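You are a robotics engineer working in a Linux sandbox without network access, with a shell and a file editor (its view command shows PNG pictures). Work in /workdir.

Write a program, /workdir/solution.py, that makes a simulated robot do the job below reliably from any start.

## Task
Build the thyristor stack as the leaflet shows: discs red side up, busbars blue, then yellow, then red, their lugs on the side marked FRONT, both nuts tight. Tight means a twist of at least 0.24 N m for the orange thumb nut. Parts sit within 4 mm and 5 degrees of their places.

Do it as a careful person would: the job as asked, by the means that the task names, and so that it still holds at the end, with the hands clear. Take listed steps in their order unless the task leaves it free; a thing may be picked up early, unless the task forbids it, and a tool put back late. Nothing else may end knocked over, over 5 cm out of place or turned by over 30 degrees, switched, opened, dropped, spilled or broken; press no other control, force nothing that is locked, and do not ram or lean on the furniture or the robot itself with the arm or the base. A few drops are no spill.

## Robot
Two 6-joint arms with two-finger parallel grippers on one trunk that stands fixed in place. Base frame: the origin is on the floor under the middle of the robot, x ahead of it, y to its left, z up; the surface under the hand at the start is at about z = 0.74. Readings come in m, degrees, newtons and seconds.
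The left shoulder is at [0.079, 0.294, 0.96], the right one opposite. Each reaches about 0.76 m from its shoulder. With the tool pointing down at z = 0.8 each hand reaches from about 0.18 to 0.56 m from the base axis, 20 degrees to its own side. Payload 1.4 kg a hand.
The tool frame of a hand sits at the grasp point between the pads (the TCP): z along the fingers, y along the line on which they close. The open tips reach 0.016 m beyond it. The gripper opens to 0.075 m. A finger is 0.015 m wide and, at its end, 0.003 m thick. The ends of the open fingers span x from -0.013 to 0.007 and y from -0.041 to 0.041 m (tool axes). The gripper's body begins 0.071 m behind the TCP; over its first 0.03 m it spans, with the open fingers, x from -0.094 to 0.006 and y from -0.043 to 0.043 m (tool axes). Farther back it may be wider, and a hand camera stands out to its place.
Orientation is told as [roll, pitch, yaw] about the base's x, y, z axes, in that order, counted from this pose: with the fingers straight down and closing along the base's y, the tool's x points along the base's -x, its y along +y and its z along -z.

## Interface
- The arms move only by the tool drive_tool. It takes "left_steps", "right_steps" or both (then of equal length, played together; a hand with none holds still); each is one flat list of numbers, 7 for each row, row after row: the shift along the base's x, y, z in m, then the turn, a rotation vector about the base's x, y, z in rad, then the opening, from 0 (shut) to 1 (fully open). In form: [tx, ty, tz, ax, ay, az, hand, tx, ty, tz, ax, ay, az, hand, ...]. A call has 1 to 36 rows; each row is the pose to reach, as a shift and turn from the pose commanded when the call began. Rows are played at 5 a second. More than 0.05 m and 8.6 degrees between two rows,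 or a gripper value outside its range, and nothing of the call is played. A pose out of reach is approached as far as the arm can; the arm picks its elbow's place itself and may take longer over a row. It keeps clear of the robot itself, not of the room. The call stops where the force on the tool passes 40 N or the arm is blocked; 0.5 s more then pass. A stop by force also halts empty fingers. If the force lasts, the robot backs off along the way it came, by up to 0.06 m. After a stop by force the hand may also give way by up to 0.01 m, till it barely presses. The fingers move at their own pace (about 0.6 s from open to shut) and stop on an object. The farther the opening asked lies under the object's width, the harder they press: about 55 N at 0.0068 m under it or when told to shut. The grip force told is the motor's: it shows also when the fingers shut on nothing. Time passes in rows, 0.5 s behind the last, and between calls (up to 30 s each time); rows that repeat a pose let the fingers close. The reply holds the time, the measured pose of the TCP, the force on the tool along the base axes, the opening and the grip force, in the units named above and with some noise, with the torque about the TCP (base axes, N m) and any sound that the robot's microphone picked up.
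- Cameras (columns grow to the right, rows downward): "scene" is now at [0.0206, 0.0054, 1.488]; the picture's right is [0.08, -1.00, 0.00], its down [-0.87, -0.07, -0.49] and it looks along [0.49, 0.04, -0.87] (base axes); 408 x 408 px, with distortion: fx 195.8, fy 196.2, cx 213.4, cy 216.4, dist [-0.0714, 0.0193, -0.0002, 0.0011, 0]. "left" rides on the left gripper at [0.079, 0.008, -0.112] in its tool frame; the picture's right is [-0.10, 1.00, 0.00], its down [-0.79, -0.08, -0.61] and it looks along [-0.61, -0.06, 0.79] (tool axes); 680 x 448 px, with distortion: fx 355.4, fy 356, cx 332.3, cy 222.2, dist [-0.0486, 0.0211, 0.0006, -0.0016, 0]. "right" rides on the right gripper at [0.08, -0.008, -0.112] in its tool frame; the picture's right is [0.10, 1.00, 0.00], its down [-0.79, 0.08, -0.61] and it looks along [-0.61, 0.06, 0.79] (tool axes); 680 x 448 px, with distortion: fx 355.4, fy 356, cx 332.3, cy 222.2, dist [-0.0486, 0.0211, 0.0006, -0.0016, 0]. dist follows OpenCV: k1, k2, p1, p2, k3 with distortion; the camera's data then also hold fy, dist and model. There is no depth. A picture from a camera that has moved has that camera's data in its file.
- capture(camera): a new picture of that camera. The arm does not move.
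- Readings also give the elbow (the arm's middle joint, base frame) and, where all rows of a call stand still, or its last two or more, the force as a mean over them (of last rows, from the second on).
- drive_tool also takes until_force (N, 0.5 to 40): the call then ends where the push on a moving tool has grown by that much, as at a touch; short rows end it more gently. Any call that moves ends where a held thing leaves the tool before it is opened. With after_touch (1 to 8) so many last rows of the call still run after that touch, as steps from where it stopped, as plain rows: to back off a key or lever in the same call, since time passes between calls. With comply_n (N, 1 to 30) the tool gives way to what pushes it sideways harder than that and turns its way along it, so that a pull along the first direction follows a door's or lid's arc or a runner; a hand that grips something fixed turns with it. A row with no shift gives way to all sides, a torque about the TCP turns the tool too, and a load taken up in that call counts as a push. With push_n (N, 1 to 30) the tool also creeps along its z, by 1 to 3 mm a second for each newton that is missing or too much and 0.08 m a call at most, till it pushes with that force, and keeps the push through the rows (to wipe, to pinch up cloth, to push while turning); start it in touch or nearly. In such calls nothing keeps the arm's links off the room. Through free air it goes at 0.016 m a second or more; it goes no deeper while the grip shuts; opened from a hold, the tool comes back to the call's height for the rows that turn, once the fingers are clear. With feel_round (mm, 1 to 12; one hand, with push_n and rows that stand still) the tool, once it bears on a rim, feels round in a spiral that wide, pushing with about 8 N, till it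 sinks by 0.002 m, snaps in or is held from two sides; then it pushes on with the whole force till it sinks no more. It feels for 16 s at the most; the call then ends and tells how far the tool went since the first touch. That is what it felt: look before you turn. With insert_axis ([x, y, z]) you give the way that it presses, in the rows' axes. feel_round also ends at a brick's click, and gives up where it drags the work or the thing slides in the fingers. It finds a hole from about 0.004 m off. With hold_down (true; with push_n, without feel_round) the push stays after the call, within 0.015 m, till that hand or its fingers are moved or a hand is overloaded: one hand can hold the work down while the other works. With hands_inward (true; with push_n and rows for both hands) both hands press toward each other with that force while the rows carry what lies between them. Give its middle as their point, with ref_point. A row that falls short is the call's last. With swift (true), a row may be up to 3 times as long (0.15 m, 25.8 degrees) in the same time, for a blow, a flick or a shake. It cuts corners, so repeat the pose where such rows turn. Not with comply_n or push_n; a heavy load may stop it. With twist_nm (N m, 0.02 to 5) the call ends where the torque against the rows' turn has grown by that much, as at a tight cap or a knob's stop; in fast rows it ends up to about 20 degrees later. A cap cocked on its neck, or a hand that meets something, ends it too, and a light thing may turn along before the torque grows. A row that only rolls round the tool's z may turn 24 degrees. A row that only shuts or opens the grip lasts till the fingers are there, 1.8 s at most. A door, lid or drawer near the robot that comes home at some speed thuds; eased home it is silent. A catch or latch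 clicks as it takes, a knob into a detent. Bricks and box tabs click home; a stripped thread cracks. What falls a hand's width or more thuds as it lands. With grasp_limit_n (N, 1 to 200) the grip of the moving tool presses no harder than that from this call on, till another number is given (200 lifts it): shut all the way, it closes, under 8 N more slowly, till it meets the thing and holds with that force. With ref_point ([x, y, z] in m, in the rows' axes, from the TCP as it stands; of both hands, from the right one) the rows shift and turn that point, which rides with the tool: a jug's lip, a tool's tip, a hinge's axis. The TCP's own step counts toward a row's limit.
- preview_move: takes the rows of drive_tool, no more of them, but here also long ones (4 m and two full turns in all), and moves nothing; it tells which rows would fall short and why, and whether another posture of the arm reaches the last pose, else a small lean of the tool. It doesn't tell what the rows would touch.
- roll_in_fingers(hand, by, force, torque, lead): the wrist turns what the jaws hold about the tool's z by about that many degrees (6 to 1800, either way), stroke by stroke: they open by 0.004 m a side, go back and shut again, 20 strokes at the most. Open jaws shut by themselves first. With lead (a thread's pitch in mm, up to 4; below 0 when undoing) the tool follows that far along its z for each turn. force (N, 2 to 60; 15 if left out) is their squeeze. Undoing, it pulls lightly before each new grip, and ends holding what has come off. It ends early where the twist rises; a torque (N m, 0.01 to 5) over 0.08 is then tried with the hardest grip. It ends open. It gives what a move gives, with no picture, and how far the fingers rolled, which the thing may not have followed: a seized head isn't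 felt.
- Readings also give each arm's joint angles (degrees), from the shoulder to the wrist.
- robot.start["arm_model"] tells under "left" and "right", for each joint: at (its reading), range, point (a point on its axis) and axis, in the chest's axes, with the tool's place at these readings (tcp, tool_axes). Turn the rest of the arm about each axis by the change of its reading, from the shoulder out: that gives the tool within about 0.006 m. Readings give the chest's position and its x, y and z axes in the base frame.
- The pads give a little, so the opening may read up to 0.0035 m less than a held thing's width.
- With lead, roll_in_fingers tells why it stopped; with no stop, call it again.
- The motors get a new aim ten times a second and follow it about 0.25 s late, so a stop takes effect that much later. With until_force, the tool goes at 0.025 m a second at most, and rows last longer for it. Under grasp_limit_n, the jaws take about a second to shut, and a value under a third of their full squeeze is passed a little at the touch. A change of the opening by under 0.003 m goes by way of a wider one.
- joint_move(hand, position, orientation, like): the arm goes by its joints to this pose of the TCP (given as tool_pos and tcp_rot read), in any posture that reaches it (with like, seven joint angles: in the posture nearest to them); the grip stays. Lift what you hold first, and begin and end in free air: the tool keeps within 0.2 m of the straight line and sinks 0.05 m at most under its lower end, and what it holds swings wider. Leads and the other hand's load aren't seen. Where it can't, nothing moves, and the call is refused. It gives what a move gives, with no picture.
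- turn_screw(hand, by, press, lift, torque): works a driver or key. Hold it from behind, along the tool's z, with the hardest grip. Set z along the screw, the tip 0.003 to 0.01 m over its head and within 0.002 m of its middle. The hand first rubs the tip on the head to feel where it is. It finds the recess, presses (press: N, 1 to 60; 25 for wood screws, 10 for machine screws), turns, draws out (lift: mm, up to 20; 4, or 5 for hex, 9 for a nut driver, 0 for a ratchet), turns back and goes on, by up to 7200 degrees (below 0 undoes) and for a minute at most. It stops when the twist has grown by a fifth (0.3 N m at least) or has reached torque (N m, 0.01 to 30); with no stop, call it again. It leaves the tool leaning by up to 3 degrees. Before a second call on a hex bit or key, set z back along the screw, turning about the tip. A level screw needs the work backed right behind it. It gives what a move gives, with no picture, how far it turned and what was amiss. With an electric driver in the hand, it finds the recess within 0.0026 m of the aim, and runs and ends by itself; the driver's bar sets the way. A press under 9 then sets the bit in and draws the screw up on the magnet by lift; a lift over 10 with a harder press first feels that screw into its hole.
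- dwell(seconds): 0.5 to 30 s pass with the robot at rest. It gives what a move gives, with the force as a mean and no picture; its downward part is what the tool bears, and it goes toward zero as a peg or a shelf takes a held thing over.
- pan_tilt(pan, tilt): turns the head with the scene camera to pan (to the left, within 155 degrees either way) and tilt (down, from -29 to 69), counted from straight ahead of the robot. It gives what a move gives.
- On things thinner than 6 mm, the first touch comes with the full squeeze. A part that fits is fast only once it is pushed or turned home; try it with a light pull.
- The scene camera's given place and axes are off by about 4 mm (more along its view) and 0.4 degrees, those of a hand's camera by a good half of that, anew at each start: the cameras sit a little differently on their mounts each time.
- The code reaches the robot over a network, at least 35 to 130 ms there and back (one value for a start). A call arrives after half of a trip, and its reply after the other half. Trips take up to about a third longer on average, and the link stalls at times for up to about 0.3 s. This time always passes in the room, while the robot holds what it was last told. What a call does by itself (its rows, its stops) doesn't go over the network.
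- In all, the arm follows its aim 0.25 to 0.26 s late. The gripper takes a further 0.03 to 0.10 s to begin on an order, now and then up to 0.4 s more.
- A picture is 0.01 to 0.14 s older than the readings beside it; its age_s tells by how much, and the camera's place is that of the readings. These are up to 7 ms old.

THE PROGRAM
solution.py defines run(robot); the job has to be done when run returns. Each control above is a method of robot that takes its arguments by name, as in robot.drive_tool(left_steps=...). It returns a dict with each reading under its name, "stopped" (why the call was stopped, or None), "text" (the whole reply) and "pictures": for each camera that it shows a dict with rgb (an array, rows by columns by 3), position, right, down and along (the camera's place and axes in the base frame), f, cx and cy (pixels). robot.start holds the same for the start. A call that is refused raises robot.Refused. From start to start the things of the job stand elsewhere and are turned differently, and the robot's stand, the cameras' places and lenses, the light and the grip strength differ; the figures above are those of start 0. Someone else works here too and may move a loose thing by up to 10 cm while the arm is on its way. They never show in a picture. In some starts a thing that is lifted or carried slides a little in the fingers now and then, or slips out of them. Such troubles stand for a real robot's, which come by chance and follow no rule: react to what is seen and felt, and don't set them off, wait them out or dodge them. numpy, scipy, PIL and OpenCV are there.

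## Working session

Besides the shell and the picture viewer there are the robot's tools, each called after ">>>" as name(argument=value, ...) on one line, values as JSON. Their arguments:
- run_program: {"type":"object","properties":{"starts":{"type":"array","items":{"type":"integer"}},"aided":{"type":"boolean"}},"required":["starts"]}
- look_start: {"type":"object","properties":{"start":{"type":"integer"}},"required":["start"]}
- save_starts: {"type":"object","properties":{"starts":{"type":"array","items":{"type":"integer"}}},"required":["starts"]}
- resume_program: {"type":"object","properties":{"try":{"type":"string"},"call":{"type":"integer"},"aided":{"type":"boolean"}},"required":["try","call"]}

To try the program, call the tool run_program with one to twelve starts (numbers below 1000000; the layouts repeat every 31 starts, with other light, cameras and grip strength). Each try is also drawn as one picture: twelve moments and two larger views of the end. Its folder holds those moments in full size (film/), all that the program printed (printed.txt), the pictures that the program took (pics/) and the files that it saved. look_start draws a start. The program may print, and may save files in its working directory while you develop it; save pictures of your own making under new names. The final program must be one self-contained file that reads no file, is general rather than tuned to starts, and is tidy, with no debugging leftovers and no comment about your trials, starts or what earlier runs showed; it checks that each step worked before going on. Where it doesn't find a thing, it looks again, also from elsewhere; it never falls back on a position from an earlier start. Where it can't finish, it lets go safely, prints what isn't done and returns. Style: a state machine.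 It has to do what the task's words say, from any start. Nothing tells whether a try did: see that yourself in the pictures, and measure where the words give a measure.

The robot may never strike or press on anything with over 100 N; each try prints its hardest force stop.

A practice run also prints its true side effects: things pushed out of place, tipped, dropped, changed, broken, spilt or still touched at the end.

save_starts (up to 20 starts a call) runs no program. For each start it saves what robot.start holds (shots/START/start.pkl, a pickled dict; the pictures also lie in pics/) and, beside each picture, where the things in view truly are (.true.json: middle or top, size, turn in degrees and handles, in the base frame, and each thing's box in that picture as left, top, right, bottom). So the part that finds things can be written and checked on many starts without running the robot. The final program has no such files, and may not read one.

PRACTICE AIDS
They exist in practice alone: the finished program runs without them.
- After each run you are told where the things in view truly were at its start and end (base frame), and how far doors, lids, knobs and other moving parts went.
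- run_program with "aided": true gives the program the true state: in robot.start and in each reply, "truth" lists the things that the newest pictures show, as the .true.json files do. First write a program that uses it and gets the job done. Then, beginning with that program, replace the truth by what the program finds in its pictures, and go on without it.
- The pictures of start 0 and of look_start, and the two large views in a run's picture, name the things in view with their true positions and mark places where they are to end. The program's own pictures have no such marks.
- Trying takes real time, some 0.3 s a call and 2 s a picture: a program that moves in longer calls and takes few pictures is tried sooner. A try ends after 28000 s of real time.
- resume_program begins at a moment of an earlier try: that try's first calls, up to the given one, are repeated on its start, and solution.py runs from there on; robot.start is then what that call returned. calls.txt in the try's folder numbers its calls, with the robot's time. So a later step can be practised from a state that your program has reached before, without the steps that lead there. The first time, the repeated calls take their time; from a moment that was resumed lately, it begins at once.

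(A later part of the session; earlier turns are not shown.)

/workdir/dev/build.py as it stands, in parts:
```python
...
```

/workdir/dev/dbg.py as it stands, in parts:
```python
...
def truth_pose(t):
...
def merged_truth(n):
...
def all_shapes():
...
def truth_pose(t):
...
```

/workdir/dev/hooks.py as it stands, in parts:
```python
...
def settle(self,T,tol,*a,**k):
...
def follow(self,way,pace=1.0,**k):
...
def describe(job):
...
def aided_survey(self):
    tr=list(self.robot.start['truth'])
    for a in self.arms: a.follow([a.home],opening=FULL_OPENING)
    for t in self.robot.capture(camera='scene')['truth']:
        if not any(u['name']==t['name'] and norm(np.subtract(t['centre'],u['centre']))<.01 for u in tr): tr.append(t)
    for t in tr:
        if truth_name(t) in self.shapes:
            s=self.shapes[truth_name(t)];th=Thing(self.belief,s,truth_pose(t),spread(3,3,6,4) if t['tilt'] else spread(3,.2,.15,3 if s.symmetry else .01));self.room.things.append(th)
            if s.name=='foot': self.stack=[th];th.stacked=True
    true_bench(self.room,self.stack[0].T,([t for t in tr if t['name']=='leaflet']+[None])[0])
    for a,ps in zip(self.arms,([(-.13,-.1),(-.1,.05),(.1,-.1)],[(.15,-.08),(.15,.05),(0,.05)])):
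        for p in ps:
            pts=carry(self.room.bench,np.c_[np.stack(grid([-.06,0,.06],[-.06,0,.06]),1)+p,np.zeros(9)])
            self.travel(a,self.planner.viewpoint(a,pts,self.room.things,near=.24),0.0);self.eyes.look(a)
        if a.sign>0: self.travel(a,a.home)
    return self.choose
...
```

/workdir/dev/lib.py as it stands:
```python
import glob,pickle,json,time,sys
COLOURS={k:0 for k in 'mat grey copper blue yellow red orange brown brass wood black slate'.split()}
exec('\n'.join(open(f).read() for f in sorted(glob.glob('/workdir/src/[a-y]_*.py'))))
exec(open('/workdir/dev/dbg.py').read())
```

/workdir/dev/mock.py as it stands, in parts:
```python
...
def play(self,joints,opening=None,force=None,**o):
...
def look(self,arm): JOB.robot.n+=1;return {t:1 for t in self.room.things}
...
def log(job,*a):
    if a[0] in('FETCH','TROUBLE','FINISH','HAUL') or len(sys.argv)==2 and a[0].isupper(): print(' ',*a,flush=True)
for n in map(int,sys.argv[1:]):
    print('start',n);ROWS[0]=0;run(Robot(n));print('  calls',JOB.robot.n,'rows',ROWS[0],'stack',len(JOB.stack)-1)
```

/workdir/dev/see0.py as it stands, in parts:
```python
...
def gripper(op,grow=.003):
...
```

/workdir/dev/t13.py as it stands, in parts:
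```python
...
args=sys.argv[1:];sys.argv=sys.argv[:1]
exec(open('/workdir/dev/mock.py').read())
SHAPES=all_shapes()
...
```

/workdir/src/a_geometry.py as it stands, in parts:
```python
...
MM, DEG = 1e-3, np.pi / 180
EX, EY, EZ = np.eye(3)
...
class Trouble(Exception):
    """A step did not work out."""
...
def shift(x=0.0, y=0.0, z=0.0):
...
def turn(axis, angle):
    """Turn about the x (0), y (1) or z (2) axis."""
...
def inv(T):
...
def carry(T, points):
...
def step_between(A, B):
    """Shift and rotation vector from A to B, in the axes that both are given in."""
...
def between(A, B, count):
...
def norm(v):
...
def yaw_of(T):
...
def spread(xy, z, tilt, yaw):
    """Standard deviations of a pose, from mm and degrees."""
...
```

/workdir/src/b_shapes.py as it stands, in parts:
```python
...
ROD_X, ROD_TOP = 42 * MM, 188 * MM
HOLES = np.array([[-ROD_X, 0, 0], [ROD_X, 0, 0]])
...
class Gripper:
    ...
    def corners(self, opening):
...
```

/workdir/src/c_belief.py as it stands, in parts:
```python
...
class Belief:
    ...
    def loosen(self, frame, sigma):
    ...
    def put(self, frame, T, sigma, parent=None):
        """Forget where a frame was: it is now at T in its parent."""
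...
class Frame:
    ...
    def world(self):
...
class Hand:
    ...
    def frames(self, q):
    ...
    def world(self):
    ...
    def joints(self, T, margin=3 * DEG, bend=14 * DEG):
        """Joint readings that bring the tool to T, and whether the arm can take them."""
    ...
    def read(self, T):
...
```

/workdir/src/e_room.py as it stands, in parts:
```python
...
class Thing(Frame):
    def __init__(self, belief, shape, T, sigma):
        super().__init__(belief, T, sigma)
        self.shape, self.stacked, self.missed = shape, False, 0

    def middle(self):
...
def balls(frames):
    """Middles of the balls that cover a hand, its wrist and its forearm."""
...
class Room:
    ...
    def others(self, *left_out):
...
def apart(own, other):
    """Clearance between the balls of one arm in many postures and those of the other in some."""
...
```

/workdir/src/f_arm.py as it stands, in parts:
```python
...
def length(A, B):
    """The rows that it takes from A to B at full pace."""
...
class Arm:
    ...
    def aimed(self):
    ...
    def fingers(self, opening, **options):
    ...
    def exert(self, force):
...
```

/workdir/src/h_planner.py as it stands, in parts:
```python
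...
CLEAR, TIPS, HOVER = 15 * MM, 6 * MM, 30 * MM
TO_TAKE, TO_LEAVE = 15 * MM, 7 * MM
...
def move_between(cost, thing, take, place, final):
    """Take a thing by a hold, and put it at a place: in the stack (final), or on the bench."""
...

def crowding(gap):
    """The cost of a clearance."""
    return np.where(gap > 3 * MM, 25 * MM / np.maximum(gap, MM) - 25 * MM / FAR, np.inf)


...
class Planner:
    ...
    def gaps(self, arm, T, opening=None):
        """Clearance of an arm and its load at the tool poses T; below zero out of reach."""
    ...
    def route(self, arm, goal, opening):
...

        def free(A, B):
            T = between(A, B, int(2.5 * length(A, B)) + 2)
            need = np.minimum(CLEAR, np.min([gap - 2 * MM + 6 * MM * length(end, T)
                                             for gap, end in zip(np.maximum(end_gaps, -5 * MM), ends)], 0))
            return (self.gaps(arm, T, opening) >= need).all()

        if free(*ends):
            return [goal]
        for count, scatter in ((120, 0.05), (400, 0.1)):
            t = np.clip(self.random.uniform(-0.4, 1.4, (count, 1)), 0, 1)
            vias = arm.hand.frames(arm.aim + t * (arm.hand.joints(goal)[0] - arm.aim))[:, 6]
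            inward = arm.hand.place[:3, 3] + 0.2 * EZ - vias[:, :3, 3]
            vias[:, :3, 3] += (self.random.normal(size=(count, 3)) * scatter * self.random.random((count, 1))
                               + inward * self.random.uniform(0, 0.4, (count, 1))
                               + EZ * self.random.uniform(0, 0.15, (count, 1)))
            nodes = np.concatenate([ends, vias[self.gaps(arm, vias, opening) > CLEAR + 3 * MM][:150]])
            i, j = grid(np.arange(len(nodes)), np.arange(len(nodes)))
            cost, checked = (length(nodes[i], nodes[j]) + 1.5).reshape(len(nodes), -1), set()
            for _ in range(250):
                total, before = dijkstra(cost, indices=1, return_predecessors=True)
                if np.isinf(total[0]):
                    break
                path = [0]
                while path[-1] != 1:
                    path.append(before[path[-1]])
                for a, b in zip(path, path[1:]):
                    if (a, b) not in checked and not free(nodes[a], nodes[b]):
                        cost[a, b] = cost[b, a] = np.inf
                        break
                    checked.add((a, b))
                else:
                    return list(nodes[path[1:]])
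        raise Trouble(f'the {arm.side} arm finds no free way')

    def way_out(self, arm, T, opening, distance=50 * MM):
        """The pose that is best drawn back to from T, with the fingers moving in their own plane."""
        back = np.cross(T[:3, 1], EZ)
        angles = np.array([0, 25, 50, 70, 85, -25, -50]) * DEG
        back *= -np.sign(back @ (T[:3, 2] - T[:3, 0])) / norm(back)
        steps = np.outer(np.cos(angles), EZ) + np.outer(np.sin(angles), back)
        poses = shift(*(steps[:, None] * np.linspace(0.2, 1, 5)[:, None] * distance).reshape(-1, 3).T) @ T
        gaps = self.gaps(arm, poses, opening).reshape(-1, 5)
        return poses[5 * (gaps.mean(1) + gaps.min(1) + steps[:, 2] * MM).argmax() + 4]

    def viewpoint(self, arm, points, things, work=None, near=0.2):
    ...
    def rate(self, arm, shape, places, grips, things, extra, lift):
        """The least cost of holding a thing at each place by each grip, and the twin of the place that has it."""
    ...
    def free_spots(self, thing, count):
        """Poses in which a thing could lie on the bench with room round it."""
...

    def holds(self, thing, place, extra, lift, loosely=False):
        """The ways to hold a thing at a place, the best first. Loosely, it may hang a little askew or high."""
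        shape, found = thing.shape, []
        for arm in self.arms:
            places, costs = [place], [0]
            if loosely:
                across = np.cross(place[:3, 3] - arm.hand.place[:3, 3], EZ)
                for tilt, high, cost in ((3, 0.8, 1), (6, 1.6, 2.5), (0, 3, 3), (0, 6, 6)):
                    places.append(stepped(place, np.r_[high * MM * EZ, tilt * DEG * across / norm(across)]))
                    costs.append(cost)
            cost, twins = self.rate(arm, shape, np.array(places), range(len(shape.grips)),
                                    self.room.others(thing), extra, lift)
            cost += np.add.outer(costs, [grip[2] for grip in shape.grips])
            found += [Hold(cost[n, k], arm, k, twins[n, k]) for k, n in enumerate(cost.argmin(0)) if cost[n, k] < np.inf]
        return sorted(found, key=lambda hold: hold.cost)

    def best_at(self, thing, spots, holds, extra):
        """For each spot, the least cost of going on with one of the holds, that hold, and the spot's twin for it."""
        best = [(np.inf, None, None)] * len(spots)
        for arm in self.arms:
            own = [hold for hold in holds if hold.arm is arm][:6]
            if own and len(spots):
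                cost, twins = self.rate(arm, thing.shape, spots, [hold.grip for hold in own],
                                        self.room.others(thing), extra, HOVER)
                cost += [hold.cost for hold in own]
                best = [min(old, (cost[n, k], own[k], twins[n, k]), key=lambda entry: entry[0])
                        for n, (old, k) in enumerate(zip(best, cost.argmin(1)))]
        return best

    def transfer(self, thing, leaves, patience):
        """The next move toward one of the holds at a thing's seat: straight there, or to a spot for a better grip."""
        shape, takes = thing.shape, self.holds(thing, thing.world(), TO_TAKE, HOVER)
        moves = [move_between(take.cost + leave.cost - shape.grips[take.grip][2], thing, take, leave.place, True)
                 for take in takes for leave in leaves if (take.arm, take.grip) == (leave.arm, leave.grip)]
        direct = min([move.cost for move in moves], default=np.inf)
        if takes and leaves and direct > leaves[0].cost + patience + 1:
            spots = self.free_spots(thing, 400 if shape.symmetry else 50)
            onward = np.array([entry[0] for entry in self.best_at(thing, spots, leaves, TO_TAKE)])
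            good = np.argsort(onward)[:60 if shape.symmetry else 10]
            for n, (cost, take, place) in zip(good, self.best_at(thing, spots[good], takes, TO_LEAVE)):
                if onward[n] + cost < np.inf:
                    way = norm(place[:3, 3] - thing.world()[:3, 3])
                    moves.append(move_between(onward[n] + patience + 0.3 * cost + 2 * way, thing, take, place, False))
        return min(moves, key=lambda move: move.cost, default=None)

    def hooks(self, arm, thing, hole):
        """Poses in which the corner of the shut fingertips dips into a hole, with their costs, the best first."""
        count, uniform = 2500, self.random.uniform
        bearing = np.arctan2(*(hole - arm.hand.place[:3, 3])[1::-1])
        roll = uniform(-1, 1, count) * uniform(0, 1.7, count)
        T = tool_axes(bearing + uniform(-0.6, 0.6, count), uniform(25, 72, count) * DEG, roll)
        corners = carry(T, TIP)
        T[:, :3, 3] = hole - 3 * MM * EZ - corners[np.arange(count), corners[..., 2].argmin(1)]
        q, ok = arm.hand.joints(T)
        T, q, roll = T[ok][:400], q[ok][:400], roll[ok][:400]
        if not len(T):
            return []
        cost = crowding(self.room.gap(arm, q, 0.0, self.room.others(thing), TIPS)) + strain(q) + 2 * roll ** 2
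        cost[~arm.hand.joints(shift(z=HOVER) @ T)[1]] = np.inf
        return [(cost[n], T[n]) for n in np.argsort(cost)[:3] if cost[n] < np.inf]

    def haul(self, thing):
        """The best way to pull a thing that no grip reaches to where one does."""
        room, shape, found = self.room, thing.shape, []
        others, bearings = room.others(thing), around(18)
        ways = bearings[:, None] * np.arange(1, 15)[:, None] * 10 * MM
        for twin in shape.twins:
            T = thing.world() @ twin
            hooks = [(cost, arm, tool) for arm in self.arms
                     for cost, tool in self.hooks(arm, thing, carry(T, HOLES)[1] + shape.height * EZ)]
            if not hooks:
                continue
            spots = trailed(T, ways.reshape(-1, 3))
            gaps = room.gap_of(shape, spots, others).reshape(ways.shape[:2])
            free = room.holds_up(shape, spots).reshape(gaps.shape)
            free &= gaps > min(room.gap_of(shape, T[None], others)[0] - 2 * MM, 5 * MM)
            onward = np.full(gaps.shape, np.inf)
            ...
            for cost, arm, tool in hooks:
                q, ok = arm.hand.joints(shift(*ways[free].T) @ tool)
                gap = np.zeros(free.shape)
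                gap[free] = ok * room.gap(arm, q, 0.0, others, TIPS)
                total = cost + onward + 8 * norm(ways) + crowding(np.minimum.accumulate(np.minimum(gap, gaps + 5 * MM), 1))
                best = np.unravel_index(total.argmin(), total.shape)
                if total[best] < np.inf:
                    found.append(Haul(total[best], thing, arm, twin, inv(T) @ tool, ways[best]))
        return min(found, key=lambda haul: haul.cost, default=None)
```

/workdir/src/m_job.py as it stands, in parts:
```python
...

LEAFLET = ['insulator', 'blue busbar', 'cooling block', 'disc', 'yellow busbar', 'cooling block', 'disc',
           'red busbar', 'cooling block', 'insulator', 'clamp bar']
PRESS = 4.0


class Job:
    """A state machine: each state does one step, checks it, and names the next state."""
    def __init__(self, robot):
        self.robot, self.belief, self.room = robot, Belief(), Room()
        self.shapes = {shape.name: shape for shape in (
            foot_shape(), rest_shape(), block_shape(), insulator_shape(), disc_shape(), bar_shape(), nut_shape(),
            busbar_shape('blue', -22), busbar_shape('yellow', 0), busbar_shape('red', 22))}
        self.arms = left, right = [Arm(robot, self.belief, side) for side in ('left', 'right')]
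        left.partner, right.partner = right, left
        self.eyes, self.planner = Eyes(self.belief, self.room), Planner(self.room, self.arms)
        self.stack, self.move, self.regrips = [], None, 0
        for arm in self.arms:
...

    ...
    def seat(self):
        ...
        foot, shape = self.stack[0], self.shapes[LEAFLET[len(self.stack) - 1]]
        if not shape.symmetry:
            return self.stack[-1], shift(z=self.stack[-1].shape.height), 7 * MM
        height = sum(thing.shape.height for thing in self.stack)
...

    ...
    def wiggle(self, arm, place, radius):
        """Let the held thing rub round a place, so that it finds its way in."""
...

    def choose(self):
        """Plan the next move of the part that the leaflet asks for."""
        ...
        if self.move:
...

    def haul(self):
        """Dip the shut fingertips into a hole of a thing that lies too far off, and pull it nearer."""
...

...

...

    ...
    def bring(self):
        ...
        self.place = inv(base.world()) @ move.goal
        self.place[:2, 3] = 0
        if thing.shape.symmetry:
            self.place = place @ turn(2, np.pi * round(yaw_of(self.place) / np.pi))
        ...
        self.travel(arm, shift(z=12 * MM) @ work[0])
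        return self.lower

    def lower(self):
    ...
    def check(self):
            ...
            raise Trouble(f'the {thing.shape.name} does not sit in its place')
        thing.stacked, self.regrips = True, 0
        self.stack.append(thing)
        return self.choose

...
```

```bash
cat /tmp/m1.txt /tmp/m2.txt | cut -c1-170 | uniq -c | head -90; kill -- -$(cat /tmp/bash_jobs.1000/8d43a43b4317/pid)
```

```text
      1 start 0
      1   FETCH 6s insulator left cost 12.4 lean 10 at [ 0. -0.  6.] w42 from [  52. -113.]/159 to [ 125. -168.]/148
      1   FETCH 8s insulator left cost 9.8 lean 61 at [-0.  0. 12.] w42 from [ 125. -168.]/148 to STACK tilt 0 z 18
      1   FETCH 8s blue busbar left cost 2.0 lean 44 at [-22. -48.   9.] w18 from [ 179. -109.]/-73 to STACK tilt 0 z 33
      1   FETCH 9s cooling block left cost 8.8 lean 28 at [ 0. -0.  9.] w56 from [-155.  -81.]/-7 to [ 132. -176.]/-167
      1   FETCH 10s cooling block right cost 5.3 lean 56 at [-48.  -0.  10.] w56 from [ 132. -176.]/-167 to STACK tilt 0 z 36
      1   FETCH 11s disc left cost 6.9 lean 66 at [0. 0. 8.] w50 from [ -77. -193.]/-14 to STACK tilt 3 z 59
      1   FETCH 12s yellow busbar left cost 1.8 lean 44 at [ -0. -48.   9.] w18 from [175.  20.]/10 to STACK tilt 0 z 79
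      1   FETCH 13s cooling block left cost 7.6 lean 28 at [-0.  0.  9.] w56 from [-190. -194.]/-23 to [ 139. -168.]/-174
      1   FETCH 13s cooling block right cost 4.2 lean 56 at [-34.   0.  10.] w56 from [ 139. -168.]/-174 to STACK tilt 0 z 82
      1   FETCH 14s disc right cost 4.2 lean 66 at [0. 0. 8.] w50 from [  40. -202.]/-79 to STACK tilt 0 z 104
      1   FETCH 14s red busbar right cost 2.6 lean 28 at [ 22. -48.  12.] w4 from [159. 119.]/10 to STACK tilt 0 z 123
      1   HAUL 16s cooling block left cost 15.3 from [-197.   12.]/-2 to [-137.  -87.]/-64 joints [-20.66  61.33  60.54  -8.53   3.35  -3.44]
      1   FETCH 16s cooling block left cost 6.2 lean 20 at [ 0. -0.  9.] w56 from [-137.  -87.]/-64 to [ -22. -179.]/7
      1   FETCH 16s cooling block right cost 3.3 lean 35 at [0. 0. 9.] w56 from [ -22. -179.]/7 to STACK tilt 0 z 127
      1   FETCH 17s insulator left cost 4.3 lean 48 at [0. 0. 8.] w42 from [-33. -95.]/3 to STACK tilt 0 z 149
      1   HAUL 18s clamp bar left cost 26.1 from [-170.  107.]/-14 to [-191.   91.]/-63 joints [-23.12  85.05  15.36  13.58 -15.37  34.68]
      1   FETCH 19s clamp bar left cost 8.1 lean 48 at [50. -0.  7.] w30 from [-191.   91.]/-63 to [ -11. -116.]/-5
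      1   FETCH 19s clamp bar right cost 3.4 lean 35 at [0. 0. 7.] w30 from [ -11. -116.]/-5 to STACK tilt 0 z 166
      1   FINISH 20s 
      1   calls 363 rows 1658 stack 11
      1 start 15
      1   HAUL 127s insulator right cost 10.4 from [ 29. -86.]/109 to [  83. -209.]/-71 joints [41.09 39.87 91.66  0.65  0.17  0.23]
      1   HAUL 248s insulator left cost 9.3 from [  83. -209.]/79 to [  91. -214.]/-155 joints [-32.68  21.34 130.7  -25.97  -0.97  -0.2 ]
      1   HAUL 370s insulator left cost 9.3 from [  91. -214.]/95 to [  83. -214.]/-91 joints [-42.44  14.86 138.3  -23.76  -0.09  -0.58]
      1   HAUL 495s insulator left cost 9.3 from [  83. -214.]/79 to [  63. -214.]/-3 joints [-46.84  20.61 134.58 -31.28   0.43   0.38]
      1 start 22
      1   FETCH 6s insulator left cost 13.0 lean 20 at [0. 0. 7.] w42 from [ 25. -83.]/99 to [ 208. -197.]/89
      1   FETCH 7s insulator left cost 10.1 lean 61 at [ 0.  0. 12.] w42 from [ 208. -197.]/89 to STACK tilt 0 z 18
      1   FETCH 7s blue busbar left cost 4.3 lean 40 at [-22. -48.   9.] w18 from [ 154. -139.]/-100 to STACK tilt 0 z 33
      1   FETCH 8s cooling block left cost 9.6 lean 10 at [0. 0. 8.] w56 from [-165. -177.]/-8 to [ 165. -192.]/-176
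      1   FETCH 9s cooling block right cost 6.3 lean 56 at [-42.  -0.  10.] w56 from [ 165. -192.]/-176 to STACK tilt 0 z 36
      1   FETCH 10s disc left cost 7.0 lean 66 at [ 0. -0.  8.] w50 from [ -49. -195.]/-18 to STACK tilt 0 z 58
      1   FETCH 11s yellow busbar left cost 1.8 lean 44 at [ -0. -48.   9.] w18 from [165. -12.]/-7 to STACK tilt 0 z 79
      1   FETCH 11s cooling block left cost 8.2 lean 35 at [ 0. -0.  9.] w56 from [-154.  -85.]/-5 to [ 178. -195.]/-171
      1   FETCH 12s cooling block right cost 4.5 lean 56 at [-34.  -0.  10.] w56 from [ 178. -195.]/-171 to STACK tilt 0 z 82
      1   FETCH 13s disc right cost 4.5 lean 66 at [ 0. -0.  8.] w50 from [  55. -177.]/2 to STACK tilt 0 z 104
      1   FETCH 13s red busbar right cost 2.5 lean 35 at [ 22. -48.  12.] w4 from [176.  87.]/-7 to STACK tilt 0 z 123
      1   HAUL 14s cooling block left cost 16.1 from [-168.   -1.]/-4 to [-145. -102.]/-80 joints [-12.77  62.8   57.64  -5.31 -20.48   9.89]
      1   FETCH 15s cooling block left cost 6.7 lean 28 at [0. 0. 9.] w56 from [-145. -102.]/-80 to [  30. -166.]/2
      1   FETCH 15s cooling block right cost 3.6 lean 40 at [-0. -0. 10.] w56 from [  30. -166.]/2 to STACK tilt 0 z 127
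      1   FETCH 16s insulator right cost 3.7 lean 44 at [0. 0. 8.] w42 from [ -49. -115.]/-3 to STACK tilt 0 z 149
      1   HAUL 16s clamp bar left cost 28.7 from [-173.   83.]/3 to [-176.  -12.]/-93 joints [-15.52  91.67  17.01  -9.45 -10.32  60.66]
      1   FETCH 17s clamp bar left cost 7.3 lean 48 at [ 0. -0.  7.] w30 from [-176.  -12.]/87 to [ -43. -161.]/178
      1   FETCH 17s clamp bar right cost 3.7 lean 48 at [ 0. -0.  7.] w30 from [ -43. -161.]/178 to STACK tilt 0 z 166
      1   FINISH 18s 
      1   calls 361 rows 1729 stack 11
      1 start 6
      1   FETCH 5s insulator right cost 7.2 lean -20 at [0. 0. 7.] w42 from [ 100. -216.]/-167 to STACK tilt 0 z 15
      1   FETCH 6s blue busbar right cost 4.2 lean 0 at [-22. -48.   6.] w18 from [ 172. -126.]/-0 to STACK tilt 0 z 33
      1   FETCH 7s cooling block right cost 9.1 lean 20 at [0. 0. 9.] w56 from [-134.  -86.]/2 to [ -86. -104.]/-67
      1   FETCH 8s cooling block right cost 6.4 lean 56 at [48.  0. 10.] w56 from [ -86. -104.]/-67 to STACK tilt 0 z 36
      1   FETCH 11s disc left cost 6.5 lean 66 at [ 0. -0.  8.] w50 from [  23. -187.]/-10 to STACK tilt 3 z 59
      1   FETCH 11s yellow busbar right cost 1.6 lean 0 at [ -0. -48.   6.] w18 from [172. -25.]/-0 to STACK tilt 0 z 79
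      1   FETCH 12s cooling block right cost 5.0 lean 48 at [42. -0. 10.] w56 from [-177. -175.]/-2 to STACK tilt 0 z 82
      1   FETCH 13s disc right cost 5.1 lean 0 at [0. 0. 6.] w50 from [ 51. -88.]/-103 to STACK tilt 3 z 104
      1   TROUBLE the right arm finds no free way
      1   calls 185 rows 887 stack 6
      1 start 13
      1   FETCH 5s insulator left cost 10.1 lean 61 at [-0.  0. 12.] w42 from [ 157. -211.]/-73 to STACK tilt 0 z 18
      1   FETCH 5s blue busbar left cost 1.4 lean 44 at [-22. -48.   9.] w18 from [197. -91.]/-1 to STACK tilt 0 z 33
      1   FETCH 7s cooling block left cost 8.7 lean 0 at [ 0. -0.  7.] w56 from [-103. -101.]/-164 to [ 162. -181.]/21
      1   FETCH 8s cooling block right cost 5.5 lean 56 at [48. -0. 10.] w56 from [ 162. -181.]/21 to STACK tilt 0 z 36
      1   FETCH 9s disc left cost 6.8 lean 66 at [0. 0. 8.] w50 from [ -59. -199.]/55 to STACK tilt 3 z 59
      1   FETCH 9s yellow busbar left cost 1.7 lean 44 at [  0. -48.   9.] w18 from [198.   9.]/-1 to STACK tilt 0 z 79
      1   FETCH 10s cooling block right cost 5.8 lean 44 at [48.  0. 10.] w56 from [-172. -189.]/-4 to STACK tilt 0 z 82
      1   FETCH 11s disc right cost 4.5 lean 66 at [0. 0. 8.] w50 from [  48. -161.]/16 to STACK tilt 0 z 104
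      1   TROUBLE the right arm finds no free way
      1   calls 175 rows 786 stack 6
```

```bash
cd /workdir; timeout 300 python3 dev/t11.py 15 13 2>&1 | cut -c1-200; python3 - <<'E'
exec(open('/workdir/dev/lib.py').read())
SHAPES=all_shapes()
for n in range(31):
    tr=merged_truth(n)
    f=[t for t in tr if t['name']=='stack foot']
    F=truth_pose(f[0]) if f else shift(.544,-.021,.74)@turn(2,-135*DEG)
    s='%2d foot %s '%(n,(F[:2,3]*1e3).round())
    for name in('brown insulator','disc thyristor','busbar rest'):
        s+=name[:4]+' '+' '.join('(%d,%d)'%(*((inv(F)@truth_pose(t))[:2,3]*1e3),) for t in sorted([t for t in tr if t['name']==name],key=lambda t:(inv(F)@truth_pose(t))[1,3]))+' '
    print(s)
E
```

```text
15 insulator
15 disc
   left cost 6.4 lean 66 tilt 0 z 58 head 90 [-29.77  45.73  93.98 -38.7  -13.88   6.32] gap [np.float64(4.2), np.float64(4.2), np.float64(6.7), np.float64(20.0)]
   left cost 7.7 lean 63 tilt 3 z 59 head 90 [-29.93  45.48  94.17 -38.63 -13.48   6.8 ] gap [np.float64(4.1), np.float64(4.1), np.float64(7.1), np.float64(20.0)]
   left cost 8.7 lean 60 tilt 0 z 58 head 90 [-30.2   44.7   88.98 -26.59 -12.78   7.53] gap [np.float64(3.0), np.float64(3.0), np.float64(3.6), np.float64(20.0)]
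   right cost 8.8 lean 66 tilt 6 z 60 head -160 [ 18.9   47.03  94.77 -39.63  41.73 -21.58] gap [np.float64(5.7), np.float64(5.7), np.float64(5.7), np.float64(12.7)]
15 disc
   right cost 2.6 lean 66 tilt 0 z 104 head 170 [ 28.18  34.78 100.96 -35.35   6.23  -2.79] gap [np.float64(12.0), np.float64(12.0), np.float64(12.0), np.float64(20.0)]
   right cost 2.9 lean 63 tilt 0 z 104 head 170 [ 28.28  34.33  98.3  -29.24   5.99  -3.06] gap [np.float64(10.0), np.float64(10.0), np.float64(10.0), np.float64(20.0)]
   right cost 3.4 lean 60 tilt 0 z 104 head 160 [ 31.49  34.19  95.38 -23.17  -5.62   3.25] gap [np.float64(8.0), np.float64(8.0), np.float64(6.0), np.float64(20.0)]
   left cost 3.9 lean 63 tilt 0 z 104 head 160 [-46.7   56.64  49.19  28.77  57.77 -53.93] gap [np.float64(9.0), np.float64(9.0), np.float64(6.0), np.float64(20.0)]
   left cost 4.0 lean 66 tilt 0 z 104 head 160 [-47.35  56.14  52.36  23.48  60.52 -51.96] gap [np.float64(9.0), np.float64(9.0), np.float64(6.0), np.float64(20.0)]
   left cost 4.2 lean 60 tilt 0 z 104 head 160 [-46.02  57.31  45.88  33.65  54.98 -55.48] gap [np.float64(8.0), np.float64(8.0), np.float64(6.0), np.float64(20.0)]
13 insulator
   left cost 9.7 lean 61 tilt 0 z 18 head 90 [-30.12  50.58  89.71 -34.22 -12.98   7.34] gap [np.float64(4.0), np.float64(4.0), np.float64(4.0), np.float64(4.0)]
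13 disc
   left cost 6.4 lean 66 tilt 3 z 59 head 90 [-29.72  46.4   96.25 -44.67 -14.01   6.15] gap [np.float64(5.2), np.float64(5.2), np.float64(8.3), np.float64(17.8)]
   left cost 7.7 lean 63 tilt 3 z 59 head 90 [-29.93  45.43  94.24 -38.65 -13.48   6.8 ] gap [np.float64(4.1), np.float64(4.1), np.float64(7.1), np.float64(20.0)]
   left cost 8.7 lean 60 tilt 0 z 58 head 90 [-30.2   44.65  89.05 -26.61 -12.78   7.53] gap [np.float64(3.0), np.float64(3.0), np.float64(3.6), np.float64(20.0)]
   right cost 11.3 lean 66 tilt 6 z 60 head -150 [ 16.91  48.89  87.36 -27.1   51.65 -31.41] gap [np.float64(4.0), np.float64(4.0), np.float64(1.0), np.float64(14.7)]
   right cost 11.3 lean 63 tilt 6 z 60 head 150 [ 34.97  43.52 102.04 -46.98 -17.94   8.87] gap [np.float64(3.0), np.float64(3.0), np.float64(-1.0), np.float64(19.1)]
13 disc
   right cost 2.6 lean 66 tilt 0 z 104 head 170 [ 28.2   34.75 100.99 -35.35   6.21  -2.77] gap [np.float64(12.0), np.float64(12.0), np.float64(12.0), np.float64(20.0)]
   right cost 2.9 lean 63 tilt 0 z 104 head 170 [ 28.3   34.3   98.34 -29.24   5.96  -3.05] gap [np.float64(10.0), np.float64(10.0), np.float64(10.0), np.float64(20.0)]
   right cost 3.4 lean 60 tilt 0 z 104 head 160 [ 31.51  34.16  95.41 -23.16  -5.64   3.27] gap [np.float64(8.0), np.float64(8.0), np.float64(6.0), np.float64(20.0)]
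   left cost 3.9 lean 63 tilt 0 z 104 head 160 [-46.71  56.57  49.28  28.75  57.78 -53.94] gap [np.float64(9.0), np.float64(9.0), np.float64(6.0), np.float64(20.0)]
   left cost 4.0 lean 66 tilt 0 z 104 head 160 [-47.35  56.08  52.45  23.46  60.52 -51.97] gap [np.float64(9.0), np.float64(9.0), np.float64(6.0), np.float64(20.0)]
   left cost 4.2 lean 60 tilt 0 z 104 head 160 [-46.03  57.25  45.98  33.63  54.98 -55.49] gap [np.float64(8.0), np.float64(8.0), np.float64(6.0), np.float64(20.0)]
 0 foot [544. -21.] brow (52,-113) (-32,-94) disc (39,-202) (-77,-193) busb (175,19) 
 1 foot [544. -21.] brow (106,-86) (-25,-83) disc (-41,-184) (41,-175) busb (203,-67) 
 2 foot [544. -21.] brow (120,-222) (33,-86) disc (-60,-200) (33,-181) busb (173,-21) 
 3 foot [544. -21.] brow (-102,-95) (-26,-87) disc (-43,-184) (47,-133) busb (158,-50) 
 4 foot [544. -21.] brow (-39,-128) (38,-81) disc (-66,-197) (82,-172) busb (190,-46) 
 5 foot [544. -21.] brow (174,-211) (-65,-77) disc (-60,-185) (55,-136) busb (169,-14) 
 6 foot [ 474. -163.] brow (100,-216) (-234,-70) disc (22,-186) (50,-87) busb (172,-25) 
 7 foot [ 509. -127.] brow (33,-113) (-31,-100) disc (43,-192) (-60,-180) busb (185,-35) 
 8 foot [544. -92.] brow (14,-100) (-65,-80) disc (57,-175) (-101,-166) busb (181,-7) 
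 9 foot [509. -56.] brow (-41,-99) (33,-89) disc (-34,-164) (37,-163) busb (159,-66) 
10 foot [509. -57.] brow (162,-227) (50,-106) disc (62,-192) (-40,-123) busb (171,-24) 
11 foot [544. -21.] brow (-73,-93) (59,-79) disc (-43,-195) (38,-178) busb (188,-21) 
12 foot [544. -21.] brow (55,-109) (-23,-89) disc (-65,-209) (27,-195) busb (180,-37) 
13 foot [544. -21.] brow (156,-210) (103,125) disc (-58,-198) (48,-161) busb (197,8) 
14 foot [509. -56.] brow (22,-87) (-131,134) disc (-42,-176) (36,-172) busb (179,16) 
15 foot [544. -21.] brow (28,-85) (-62,-82) disc (5,-173) (-74,-161) busb (169,-22) 
16 foot [544. -21.] brow (56,-134) (-16,-98) disc (33,-197) (-67,-182) busb (169,-57) 
17 foot [544. -21.] brow (122,-221) (13,-102) disc (50,-176) (-25,-171) busb (159,-21) 
18 foot [474. -92.] brow (29,-100) (-45,-94) disc (-54,-173) (24,-168) busb (153,-19) 
19 foot [474. -92.] brow (-38,-96) (70,-91) disc (-33,-193) (97,-189) busb (197,9) 
20 foot [ 509. -127.] brow (93,-213) (-43,-107) disc (-33,-182) (63,-124) busb (171,2) 
21 foot [544. -21.] brow (-48,-94) (63,-82) disc (-24,-181) (60,-165) busb (183,-67) 
22 foot [580.  14.] brow (-48,-115) (24,-82) disc (-49,-195) (55,-176) busb (164,-12) 
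23 foot [544. -21.] brow (43,-130) (-19,-94) disc (50,-205) (-44,-198) busb (158,7) 
24 foot [544. -21.] brow (6,-105) (-70,-92) disc (-40,-177) (83,-155) busb (188,-48) 
25 foot [544. -92.] brow (26,-101) (-68,-86) disc (-59,-188) (101,-168) busb (185,25) 
26 foot [544. -21.] brow (-98,-103) (-21,-91) disc (-60,-189) (67,-166) busb (180,-54) 
27 foot [474. -92.] brow (-33,-96) (80,-90) disc (75,-177) (-56,-166) busb (180,-34) 
28 foot [509. -56.] brow (-25,-107) (50,-94) disc (-33,-203) (50,-188) busb (171,-24) 
29 foot [509. -57.] brow (-56,-111) (68,-91) disc (-48,-180) (59,-175) busb (190,9) 
30 foot [474. -92.] brow (50,-86) (-116,132) disc (19,-185) (-36,-88) busb (147,10) 
```

```bash
cd /workdir; python3 - <<'E'
def sub(f,a,b,n=1):
    s=open(f).read();assert a in s,(f,a);open(f,'w').write(s.replace(a,b) if n==0 else s.replace(a,b,n))
sub('src/h_planner.py',"        for twin in shape.twins:\n            T = thing.world() @ twin\n            hooks","        for twin in shape.twins if shape.symmetry else []:\n            T = thing.world() @ twin\n            hooks")
sub('dev/mock.py',"for n in map(int,sys.argv[1:]):",'''_route=Planner.route
def route(self,arm,goal,opening):
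    try: return _route(self,arm,goal,opening)
    except Trouble:
        ends=np.array([arm.aimed(),goal]);B=inv(self.room.bench)
        print('   route fails: held',arm.held and arm.held.shape.name,'ends',(B@ends)[:,:3,3]*1e3,'gaps',self.gaps(arm,ends,opening)*1e3,'q',arm.hand.joints(ends)[0]/DEG,'apart',apart(balls(arm.hand.frames(arm.hand.joints(ends)[0])),arm.partner.balls())*1e3,'partner',(B@arm.partner.aimed())[:3,3]*1e3);raise
Planner.route=route
for n in map(int,sys.argv[1:]):''')
E
python3 dev/build.py; (timeout 200 python3 dev/mock.py 6 > /tmp/m1.txt 2>&1 & timeout 200 python3 dev/mock.py 13 > /tmp/m2.txt 2>&1; wait); tail -n 8 /tmp/m1.txt /tmp/m2.txt | cut -c1-250
```

```text
{'RESUME': 'None', 'STOP_AT': '99', 'VERBOSE': '0'}
==> /tmp/m1.txt <==
  CHOOSE 14s 
  FETCH 15s disc right cost 5.1 lean 0 at [0. 0. 6.] w50 from [ 51. -88.]/-103 to STACK tilt 3 z 104
  BRING 15s 
   route fails: held disc ends [[ 50.52 -88.6   60.  ]
 [ -0.07  -0.09 191.83]] gaps [14.53 13.5 ] q [[ 34.39  31.11  94.1   41.03   0.   -77.61]
 [ 18.94  48.68  32.18  82.38  -0.03  -6.06]] apart [ 55.14 153.41] partner [ -98.77 -236.68  140.58]
  TROUBLE the right arm finds no free way
  calls 185 rows 887 stack 6

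==> /tmp/m2.txt <==
  CHOOSE 12s 
  FETCH 13s disc right cost 4.5 lean 66 at [0. 0. 8.] w50 from [  48. -161.]/16 to STACK tilt 0 z 104
  BRING 13s 
   route fails: held disc ends [[  53.11 -171.53   55.99]
 [  11.3    -1.99  186.99]] gaps [20.   14.23] q [[ 63.97  51.98  73.75  25.16 -65.05  73.14]
 [ 28.2   25.23  96.74 -21.58   6.21  -2.77]] apart [148.08  78.47] partner [-123.83  -75.57  260.29]
  TROUBLE the right arm finds no free way
  calls 175 rows 786 stack 6
```

```bash
cd /workdir; python3 - <<'E'
def sub(f,a,b,n=1):
    s=open(f).read();assert a in s,(f,a);open(f,'w').write(s.replace(a,b) if n==0 else s.replace(a,b,n))
f='src/h_planner.py'
sub(f,'''    def way_out(self, arm, T, opening, distance=50 * MM):''','''    def way_out(self, arm, T, opening):''')
sub(f,'''        poses = shift(*(steps[:, None] * np.linspace(0.2, 1, 5)[:, None] * distance).reshape(-1, 3).T) @ T
        gaps = self.gaps(arm, poses, opening).reshape(-1, 5)
        return poses[5 * (gaps.mean(1) + gaps.min(1) + steps[:, 2] * MM).argmax() + 4]
''','''        distances = np.arange(1, 16) * 10 * MM
        poses = shift(*(steps[:, None] * distances[:, None]).reshape(-1, 3).T) @ T
        gaps = self.gaps(arm, poses, opening).reshape(len(steps), -1)
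        score = gaps[:, :5].mean(1, keepdims=True) + np.minimum.accumulate(gaps, 1) + gaps
        return poses[(score + steps[:, 2:] * MM - 0.03 * distances - (distances < 35 * MM)).argmax()]
''')
sub(f,'''        def free(A, B):
            T = between(A, B, int(2.5 * length(A, B)) + 2)
            need = np.minimum(CLEAR, np.min([gap - 2 * MM + 6 * MM * length(end, T)
                                             for gap, end in zip(np.maximum(end_gaps, -5 * MM), ends)], 0))
            return (self.gaps(arm, T, opening) >= need).all()

        if free(*ends):
            return [goal]
        for count, scatter in ((120, 0.05), (400, 0.1)):
''','''        def free(A, B, clear):
            T = between(A, B, int(2.5 * length(A, B)) + 2)
            need = np.minimum(clear, np.min([gap - 2 * MM + 0.4 * clear * length(end, T)
                                             for gap, end in zip(np.maximum(end_gaps, -5 * MM), ends)], 0))
            return (self.gaps(arm, T, opening) >= need).all()

        if free(*ends, CLEAR):
            return [goal]
        for count, scatter, clear in ((120, 0.05, CLEAR), (400, 0.1, CLEAR), (400, 0.12, CLEAR / 2)):
''')
sub(f,"vias[self.gaps(arm, vias, opening) > CLEAR + 3 * MM][:150]","vias[self.gaps(arm, vias, opening) > clear + 3 * MM][:150]")
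sub(f,"not free(nodes[a], nodes[b])","not free(nodes[a], nodes[b], clear)")
sub(f,'''    def holds(self, thing, place, extra, lift, loosely=False):
        """The ways to hold a thing at a place, the best first. Loosely, it may hang a little askew or high."""''','''    def holds(self, thing, place, extra, lift, things, loosely=False):
        """The ways to hold a thing at a place, the best first. Loosely, it may hang a little askew or high."""''')
sub(f,'''            cost, twins = self.rate(arm, shape, np.array(places), range(len(shape.grips)),
                                    self.room.others(thing), extra, lift)''','''            cost, twins = self.rate(arm, shape, np.array(places), range(len(shape.grips)), things, extra, lift)''')
sub(f,"shape, takes = thing.shape, self.holds(thing, thing.world(), TO_TAKE, HOVER)","shape, takes = thing.shape, self.takes(thing)")
sub(f,"    def best_at(",'''    def takes(self, thing):
        return self.holds(thing, thing.world(), TO_TAKE, HOVER, self.room.others(thing))

    def best_at(''')
sub(f,"    def hooks(",'''    def put_away(self, thing, points):
        """A move that takes a thing away from some points."""
        spots = self.free_spots(thing, 150 if thing.shape.symmetry else 50)
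        spots = spots[norm(spots[:, None, :2, 3] - points[:, :2]).min(1) > thing.shape.radius + 25 * MM]
        moves = [move_between(cost + 10 * norm(place[:3, 3] - thing.world()[:3, 3]), thing, take, place, False)
                 for cost, take, place in self.best_at(thing, spots, self.takes(thing), TO_LEAVE) if take]
        return cheapest(moves)

    def stroke(self, arm, nut, place, grip):
        """The longest clockwise run of turns of a nut at a place that a grip can follow."""
        away = np.arctan2(*(arm.hand.place[:3, 3] - place[:3, 3])[1::-1])
        turns = turn(2, away + np.pi - yaw_of(place @ grip) - np.arange(0, 360, 4) * DEG)
        q, ok = arm.hand.joints(place @ turns @ grip, 6 * DEG, 18 * DEG)
        if ok.any():
            ok[ok] = self.room.gap(arm, q[ok], 40 * MM, self.room.others(nut), TIPS) > 7 * MM
        runs = ndimage.label(ok)[0]
        return turns[ok & (runs == np.bincount(runs, ok).argmax())][:32]

    def hooks(''')
sub(f,"def crowding(gap):",'''def cheapest(moves):
    return min(filter(None, moves), key=lambda move: move.cost, default=None)


def crowding(gap):''')
sub(f,"return min(moves, key=lambda move: move.cost, default=None)\n\n    def put_away","return cheapest(moves)\n\n    def put_away")
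sub(f,"return min(found, key=lambda haul: haul.cost, default=None)","return cheapest(found)")
f='src/m_job.py'
sub(f,"'insulator', 'clamp bar']","'insulator', 'clamp bar', NUT, NUT]")
sub(f,"LEAFLET = [","NUT = 'thumb nut'\nLEAFLET = [")
sub(f,"PRESS = 4.0\n","PRESS, PITCH, TWIST = 4.0, 1.25 * MM, 0.45\n")
sub(f,'''        if not shape.symmetry:
            return self.stack[-1], shift(z''','''        if shape.name == NUT:
            taken = self.stack[-1].shape.name == NUT
            return foot, shift(-np.sign(self.stack[-1].T[0, 3]) * ROD_X if taken else -ROD_X, 0, ROD_TOP), 7 * MM
        if not shape.symmetry:
            return self.stack[-1], shift(z''')
s=open(f).read()
i=s.index('    def choose(self):');j=s.index('    def haul(self):')
s=s[:i]+'''    def leaves(self, part, things):
        """The ways to hold a part at its seat, among some things."""
        base, place, lift = self.seat()
        seat, shape = base.world() @ place, part.shape
        holds = self.planner.holds(part, seat, TO_LEAVE, lift, things, not shape.symmetry and shape.name != NUT)
        if shape.name == NUT:
            strokes = [self.planner.stroke(hold.arm, part, seat, shape.grips[hold.grip][0]) for hold in holds]
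            holds = [hold._replace(cost=hold.cost + 100 / len(turns), place=seat @ turns[0])
                     for hold, turns in zip(holds, strokes) if len(turns) > 8]
        return sorted(holds, key=lambda hold: hold.cost)

    def make_room(self, part):
        """A move of a loose thing that is in the way of the hand at the seat, or else at the part."""
        points, ideal = carry(part.world(), part.shape.corners), self.leaves(part, self.stack)
        if ideal and not self.leaves(part, self.room.others(part)):
            tool = ideal[0].place @ part.shape.grips[ideal[0].grip][0]
            points = carry(tool, ideal[0].arm.gripper.corners(0.0)[1])
            points = points[points[:, 2] < points[:, 2].min() + 25 * MM]
        loose = [thing for thing in self.room.others(part, *self.stack) if thing.shape.grips]
        for thing in sorted(loose, key=lambda thing: norm(points - thing.middle()).min())[:3]:
            move = self.planner.put_away(thing, points) or self.planner.haul(thing)
            if move:
                return move

    def choose(self):
        """Plan the next move of the part that the leaflet asks for."""
        if self.to_tighten:
            return self.tighten
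        if len(self.stack) > len(LEAFLET):
            return self.finish
        name = LEAFLET[len(self.stack) - 1]
        parts = [thing for thing in self.room.others(*self.stack) if thing.shape.name == name]
        self.move = (cheapest(self.planner.transfer(part, self.leaves(part, self.room.others(part)), 2 + 3 * self.regrips)
                              for part in parts)
                     or cheapest(self.planner.haul(part) for part in parts if not self.planner.takes(part))
                     or cheapest(map(self.make_room, parts)))
        if self.move is None:
            raise Trouble(f'no way was found to bring the {name} to the stack')
        return self.haul if isinstance(self.move, Haul) else self.fetch

'''+s[j:]
s=s.replace("self.stack, self.move, self.regrips = [], None, 0","self.stack, self.to_tighten, self.move, self.regrips = [], [], None, 0")
s=s.replace("        self.place[:2, 3] = 0\n","        self.place[:2, 3] = place[:2, 3]\n")
s=s.replace("        return self.lower\n","        return self.thread if thing.shape.name == NUT else self.lower\n")
s=s.replace("        thing.stacked, self.regrips = True, 0\n","        self.regrips = 0\n")
open(f,'w').write(s)
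sub('src/e_room.py',"self.shape, self.stacked, self.missed = shape, False, 0","self.shape, self.missed = shape, 0")
E
cat > dev/x_nut.py <<'E'
def show(job,arm,tag):
    r=job.robot.last;s=arm.side
    lag=step_between(arm.aimed(),arm.hand.world())*U
    log(job,tag,'lag',lag,'F',r[s+'_ft_force'],'T',r[s+'_ft_torque'],'op %.1f'%(arm.opening*1e3),'t %.1f'%r['time'])
def tnut(job,arm):
    job.eyes.look(arm);F=job.stack[0].world()
    for t in job.robot.truth:
        if 'nut' in t['name'] and t['centre'][2]>.8: print('   TRUE',{k:v for k,v in t.items() if k not in('box','name','size')},'est',(inv(F)@job.move.thing.world())[:3,3]*1e3)
def thread(self):
    (base,level,lift),arm,thing=self.seat(),self.move.arm,self.move.thing
    place=lambda h:shift(z=h)@base.world()@level
    turns=self.planner.stroke(arm,thing,place(0),inv(thing.T));print('stroke',len(turns)*4)
    tool=lambda h,k=0:place(h)@turns[k]@inv(thing.T)
    for h in(12*MM,6*MM):
        self.eyes.look(arm.partner);self.eyes.look(arm)
        arm.settle(tool(h),.7*MM,carry(thing.T,HOLES*.3))
    arm.follow([tool(-1*MM)],.1);show(self,arm,'down')
    arm.exert(-1.*EZ);show(self,arm,'pressed');tnut(self,arm.partner)
    self.wiggle(arm,place(-1*MM)@turns[0],1.5*MM);show(self,arm,'wiggled')
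    J=lambda h,ks:arm.hand.joints(place(h)@turns[ks]@G)[0]
    G=inv(thing.T);ks=np.r_[np.arange(1,len(turns),2),len(turns)-1]
    print(arm.play(J(-1*MM,ks),twist_nm=.45));show(self,arm,'turned');tnut(self,arm.partner)
    arm.exert(2.*EZ);show(self,arm,'pulled');print(self.robot.last['text'])
    if (arm.hand.world()@thing.T)[2,3]>place(5*MM)[2,3]: print('NOT ENGAGED');return None
    arm.exert(0*EZ)
    arm.held=None;arm.hand.load=0
    self.belief.put(thing,level@shift(z=-1*MM),spread(.3,2,.3,0),base)
    for n in range(12):
        h=thing.T[2,3]-ROD_TOP;back=np.r_[ks[-1],ks[-1],ks[::-1],0,0,0]
        arm.play(J(h,back),[40*MM]*(len(back)-1)+[0]);show(self,arm,'back')
        st=arm.play(J(h,ks),twist_nm=.45);show(self,arm,'turn')
        if n%3==2 or st: self.belief.loosen(thing,spread(0,1,0,0));tnut(self,arm.partner)
        if st: break
    arm.fingers(40*MM);arm.follow([self.planner.way_out(arm,arm.aimed(),40*MM)],.3)
    return None
Job.thread=thread
def experiment(job,state):
    state();LEAFLET[0]=NUT
    return job.choose
E
cat > dev/x_haul.py <<'E'
def experiment(job,state):
    state()
    for name in('cooling block','clamp bar'):
        ths=[t for t in job.room.things if t.shape.name==name];th=max(ths,key=lambda t:(inv(job.room.bench)@t.world())[1,3]*(1 if name=='clamp bar' else -1))
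        job.move=job.planner.haul(th)
        if job.move:
            log(job,'HAUL',describe(job));job.haul();print('  ended',(inv(job.room.bench)@th.world())[:2,3]*1e3,yaw_of(inv(job.room.bench)@th.world())/DEG)
    LEAFLET[0]=NUT
    return job.choose
E
sed -i 's/;th.stacked=True//' dev/hooks.py
python3 dev/build.py VERBOSE=1 dev/x_nut.py dev/x_haul.py; timeout 100 python3 dev/mock.py 0 2>&1 | cut -c1-200 | head -50
```

```text
{'RESUME': 'None', 'STOP_AT': '99', 'VERBOSE': '1'}
start 0
  HAUL cooling block left cost 12.9 from [-190. -194.]/-23 to [-178. -190.]/-8 joints [ -7.19  40.46 129.31 -68.53  -3.08  -0.12]
  ended [-178.25 -189.9 ] -8.371516785954686
  HAUL clamp bar left cost 32.5 from [-170.  107.]/-14 to [-186.  106.]/-26 joints [-23.67  82.74  20.51  13.33 -17.55  59.19]
  ended [-185.59  106.46] -25.834742056121073
  CHOOSE 5s 
  FETCH 5s thumb nut right cost 6.4 lean 48 at [ 0.  0. 11.] w31 from [-64. 124.]/-107 to STACK tilt 0 z 188
  BRING 5s 
  THREAD 5s 
stroke 92
Traceback (most recent call last):
  File "<string>", line 1691, in run
  File "<string>", line 1750, in thread
  File "<string>", line 1737, in show
TypeError: 'NoneType' object is not subscriptable

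  calls 57 rows 263 stack 0
```

```bash
cd /workdir; cat > dev/x_haul.py <<'E'
def experiment(job,state):
    state()
    if job.stack[0].T[0,3]>.56: return job.choose
    B=job.room.bench
    for name,at,way in(('cooling block',(-.154,-.081),(.037,-.05)),('clamp bar',(-.17,.106),(.014,-.045))):
        th=min([t for t in job.room.things if t.shape.name==name],key=lambda t:norm((inv(B)@t.world())[:2,3]-at))
        job.move=job.planner.haul(th)
        if job.move:
            job.move=job.move._replace(way=B[:3,:2]@way)
            log(job,'HAUL',describe(job))
            try: job.haul()
            except Trouble as e: print(e)
            print('  ended',(inv(B)@th.world())[:2,3]*1e3,yaw_of(inv(B)@th.world())/DEG)
    LEAFLET[0]=NUT
    return job.choose
E
python3 dev/build.py VERBOSE=1 dev/x_nut.py dev/x_haul.py; timeout 100 python3 dev/mock.py 0 2>&1 | cut -c1-200 | head -6
```

```text
{'RESUME': 'None', 'STOP_AT': '99', 'VERBOSE': '1'}
start 0
  HAUL cooling block left cost 14.3 from [-155.  -81.]/-7 to [-111. -113.]/-34 joints [-20.63  44.16  90.62 -15.03   3.73  -3.32]
  ended [-111.   -112.97] -33.966783925367515
  HAUL clamp bar left cost 31.3 from [-170.  107.]/-14 to [-147.   79.]/-41 joints [-22.89  79.43  30.26   2.57 -19.76  53.75]
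  ended [-147.22   79.33] -41.296534783342274
  CHOOSE 9s 
```

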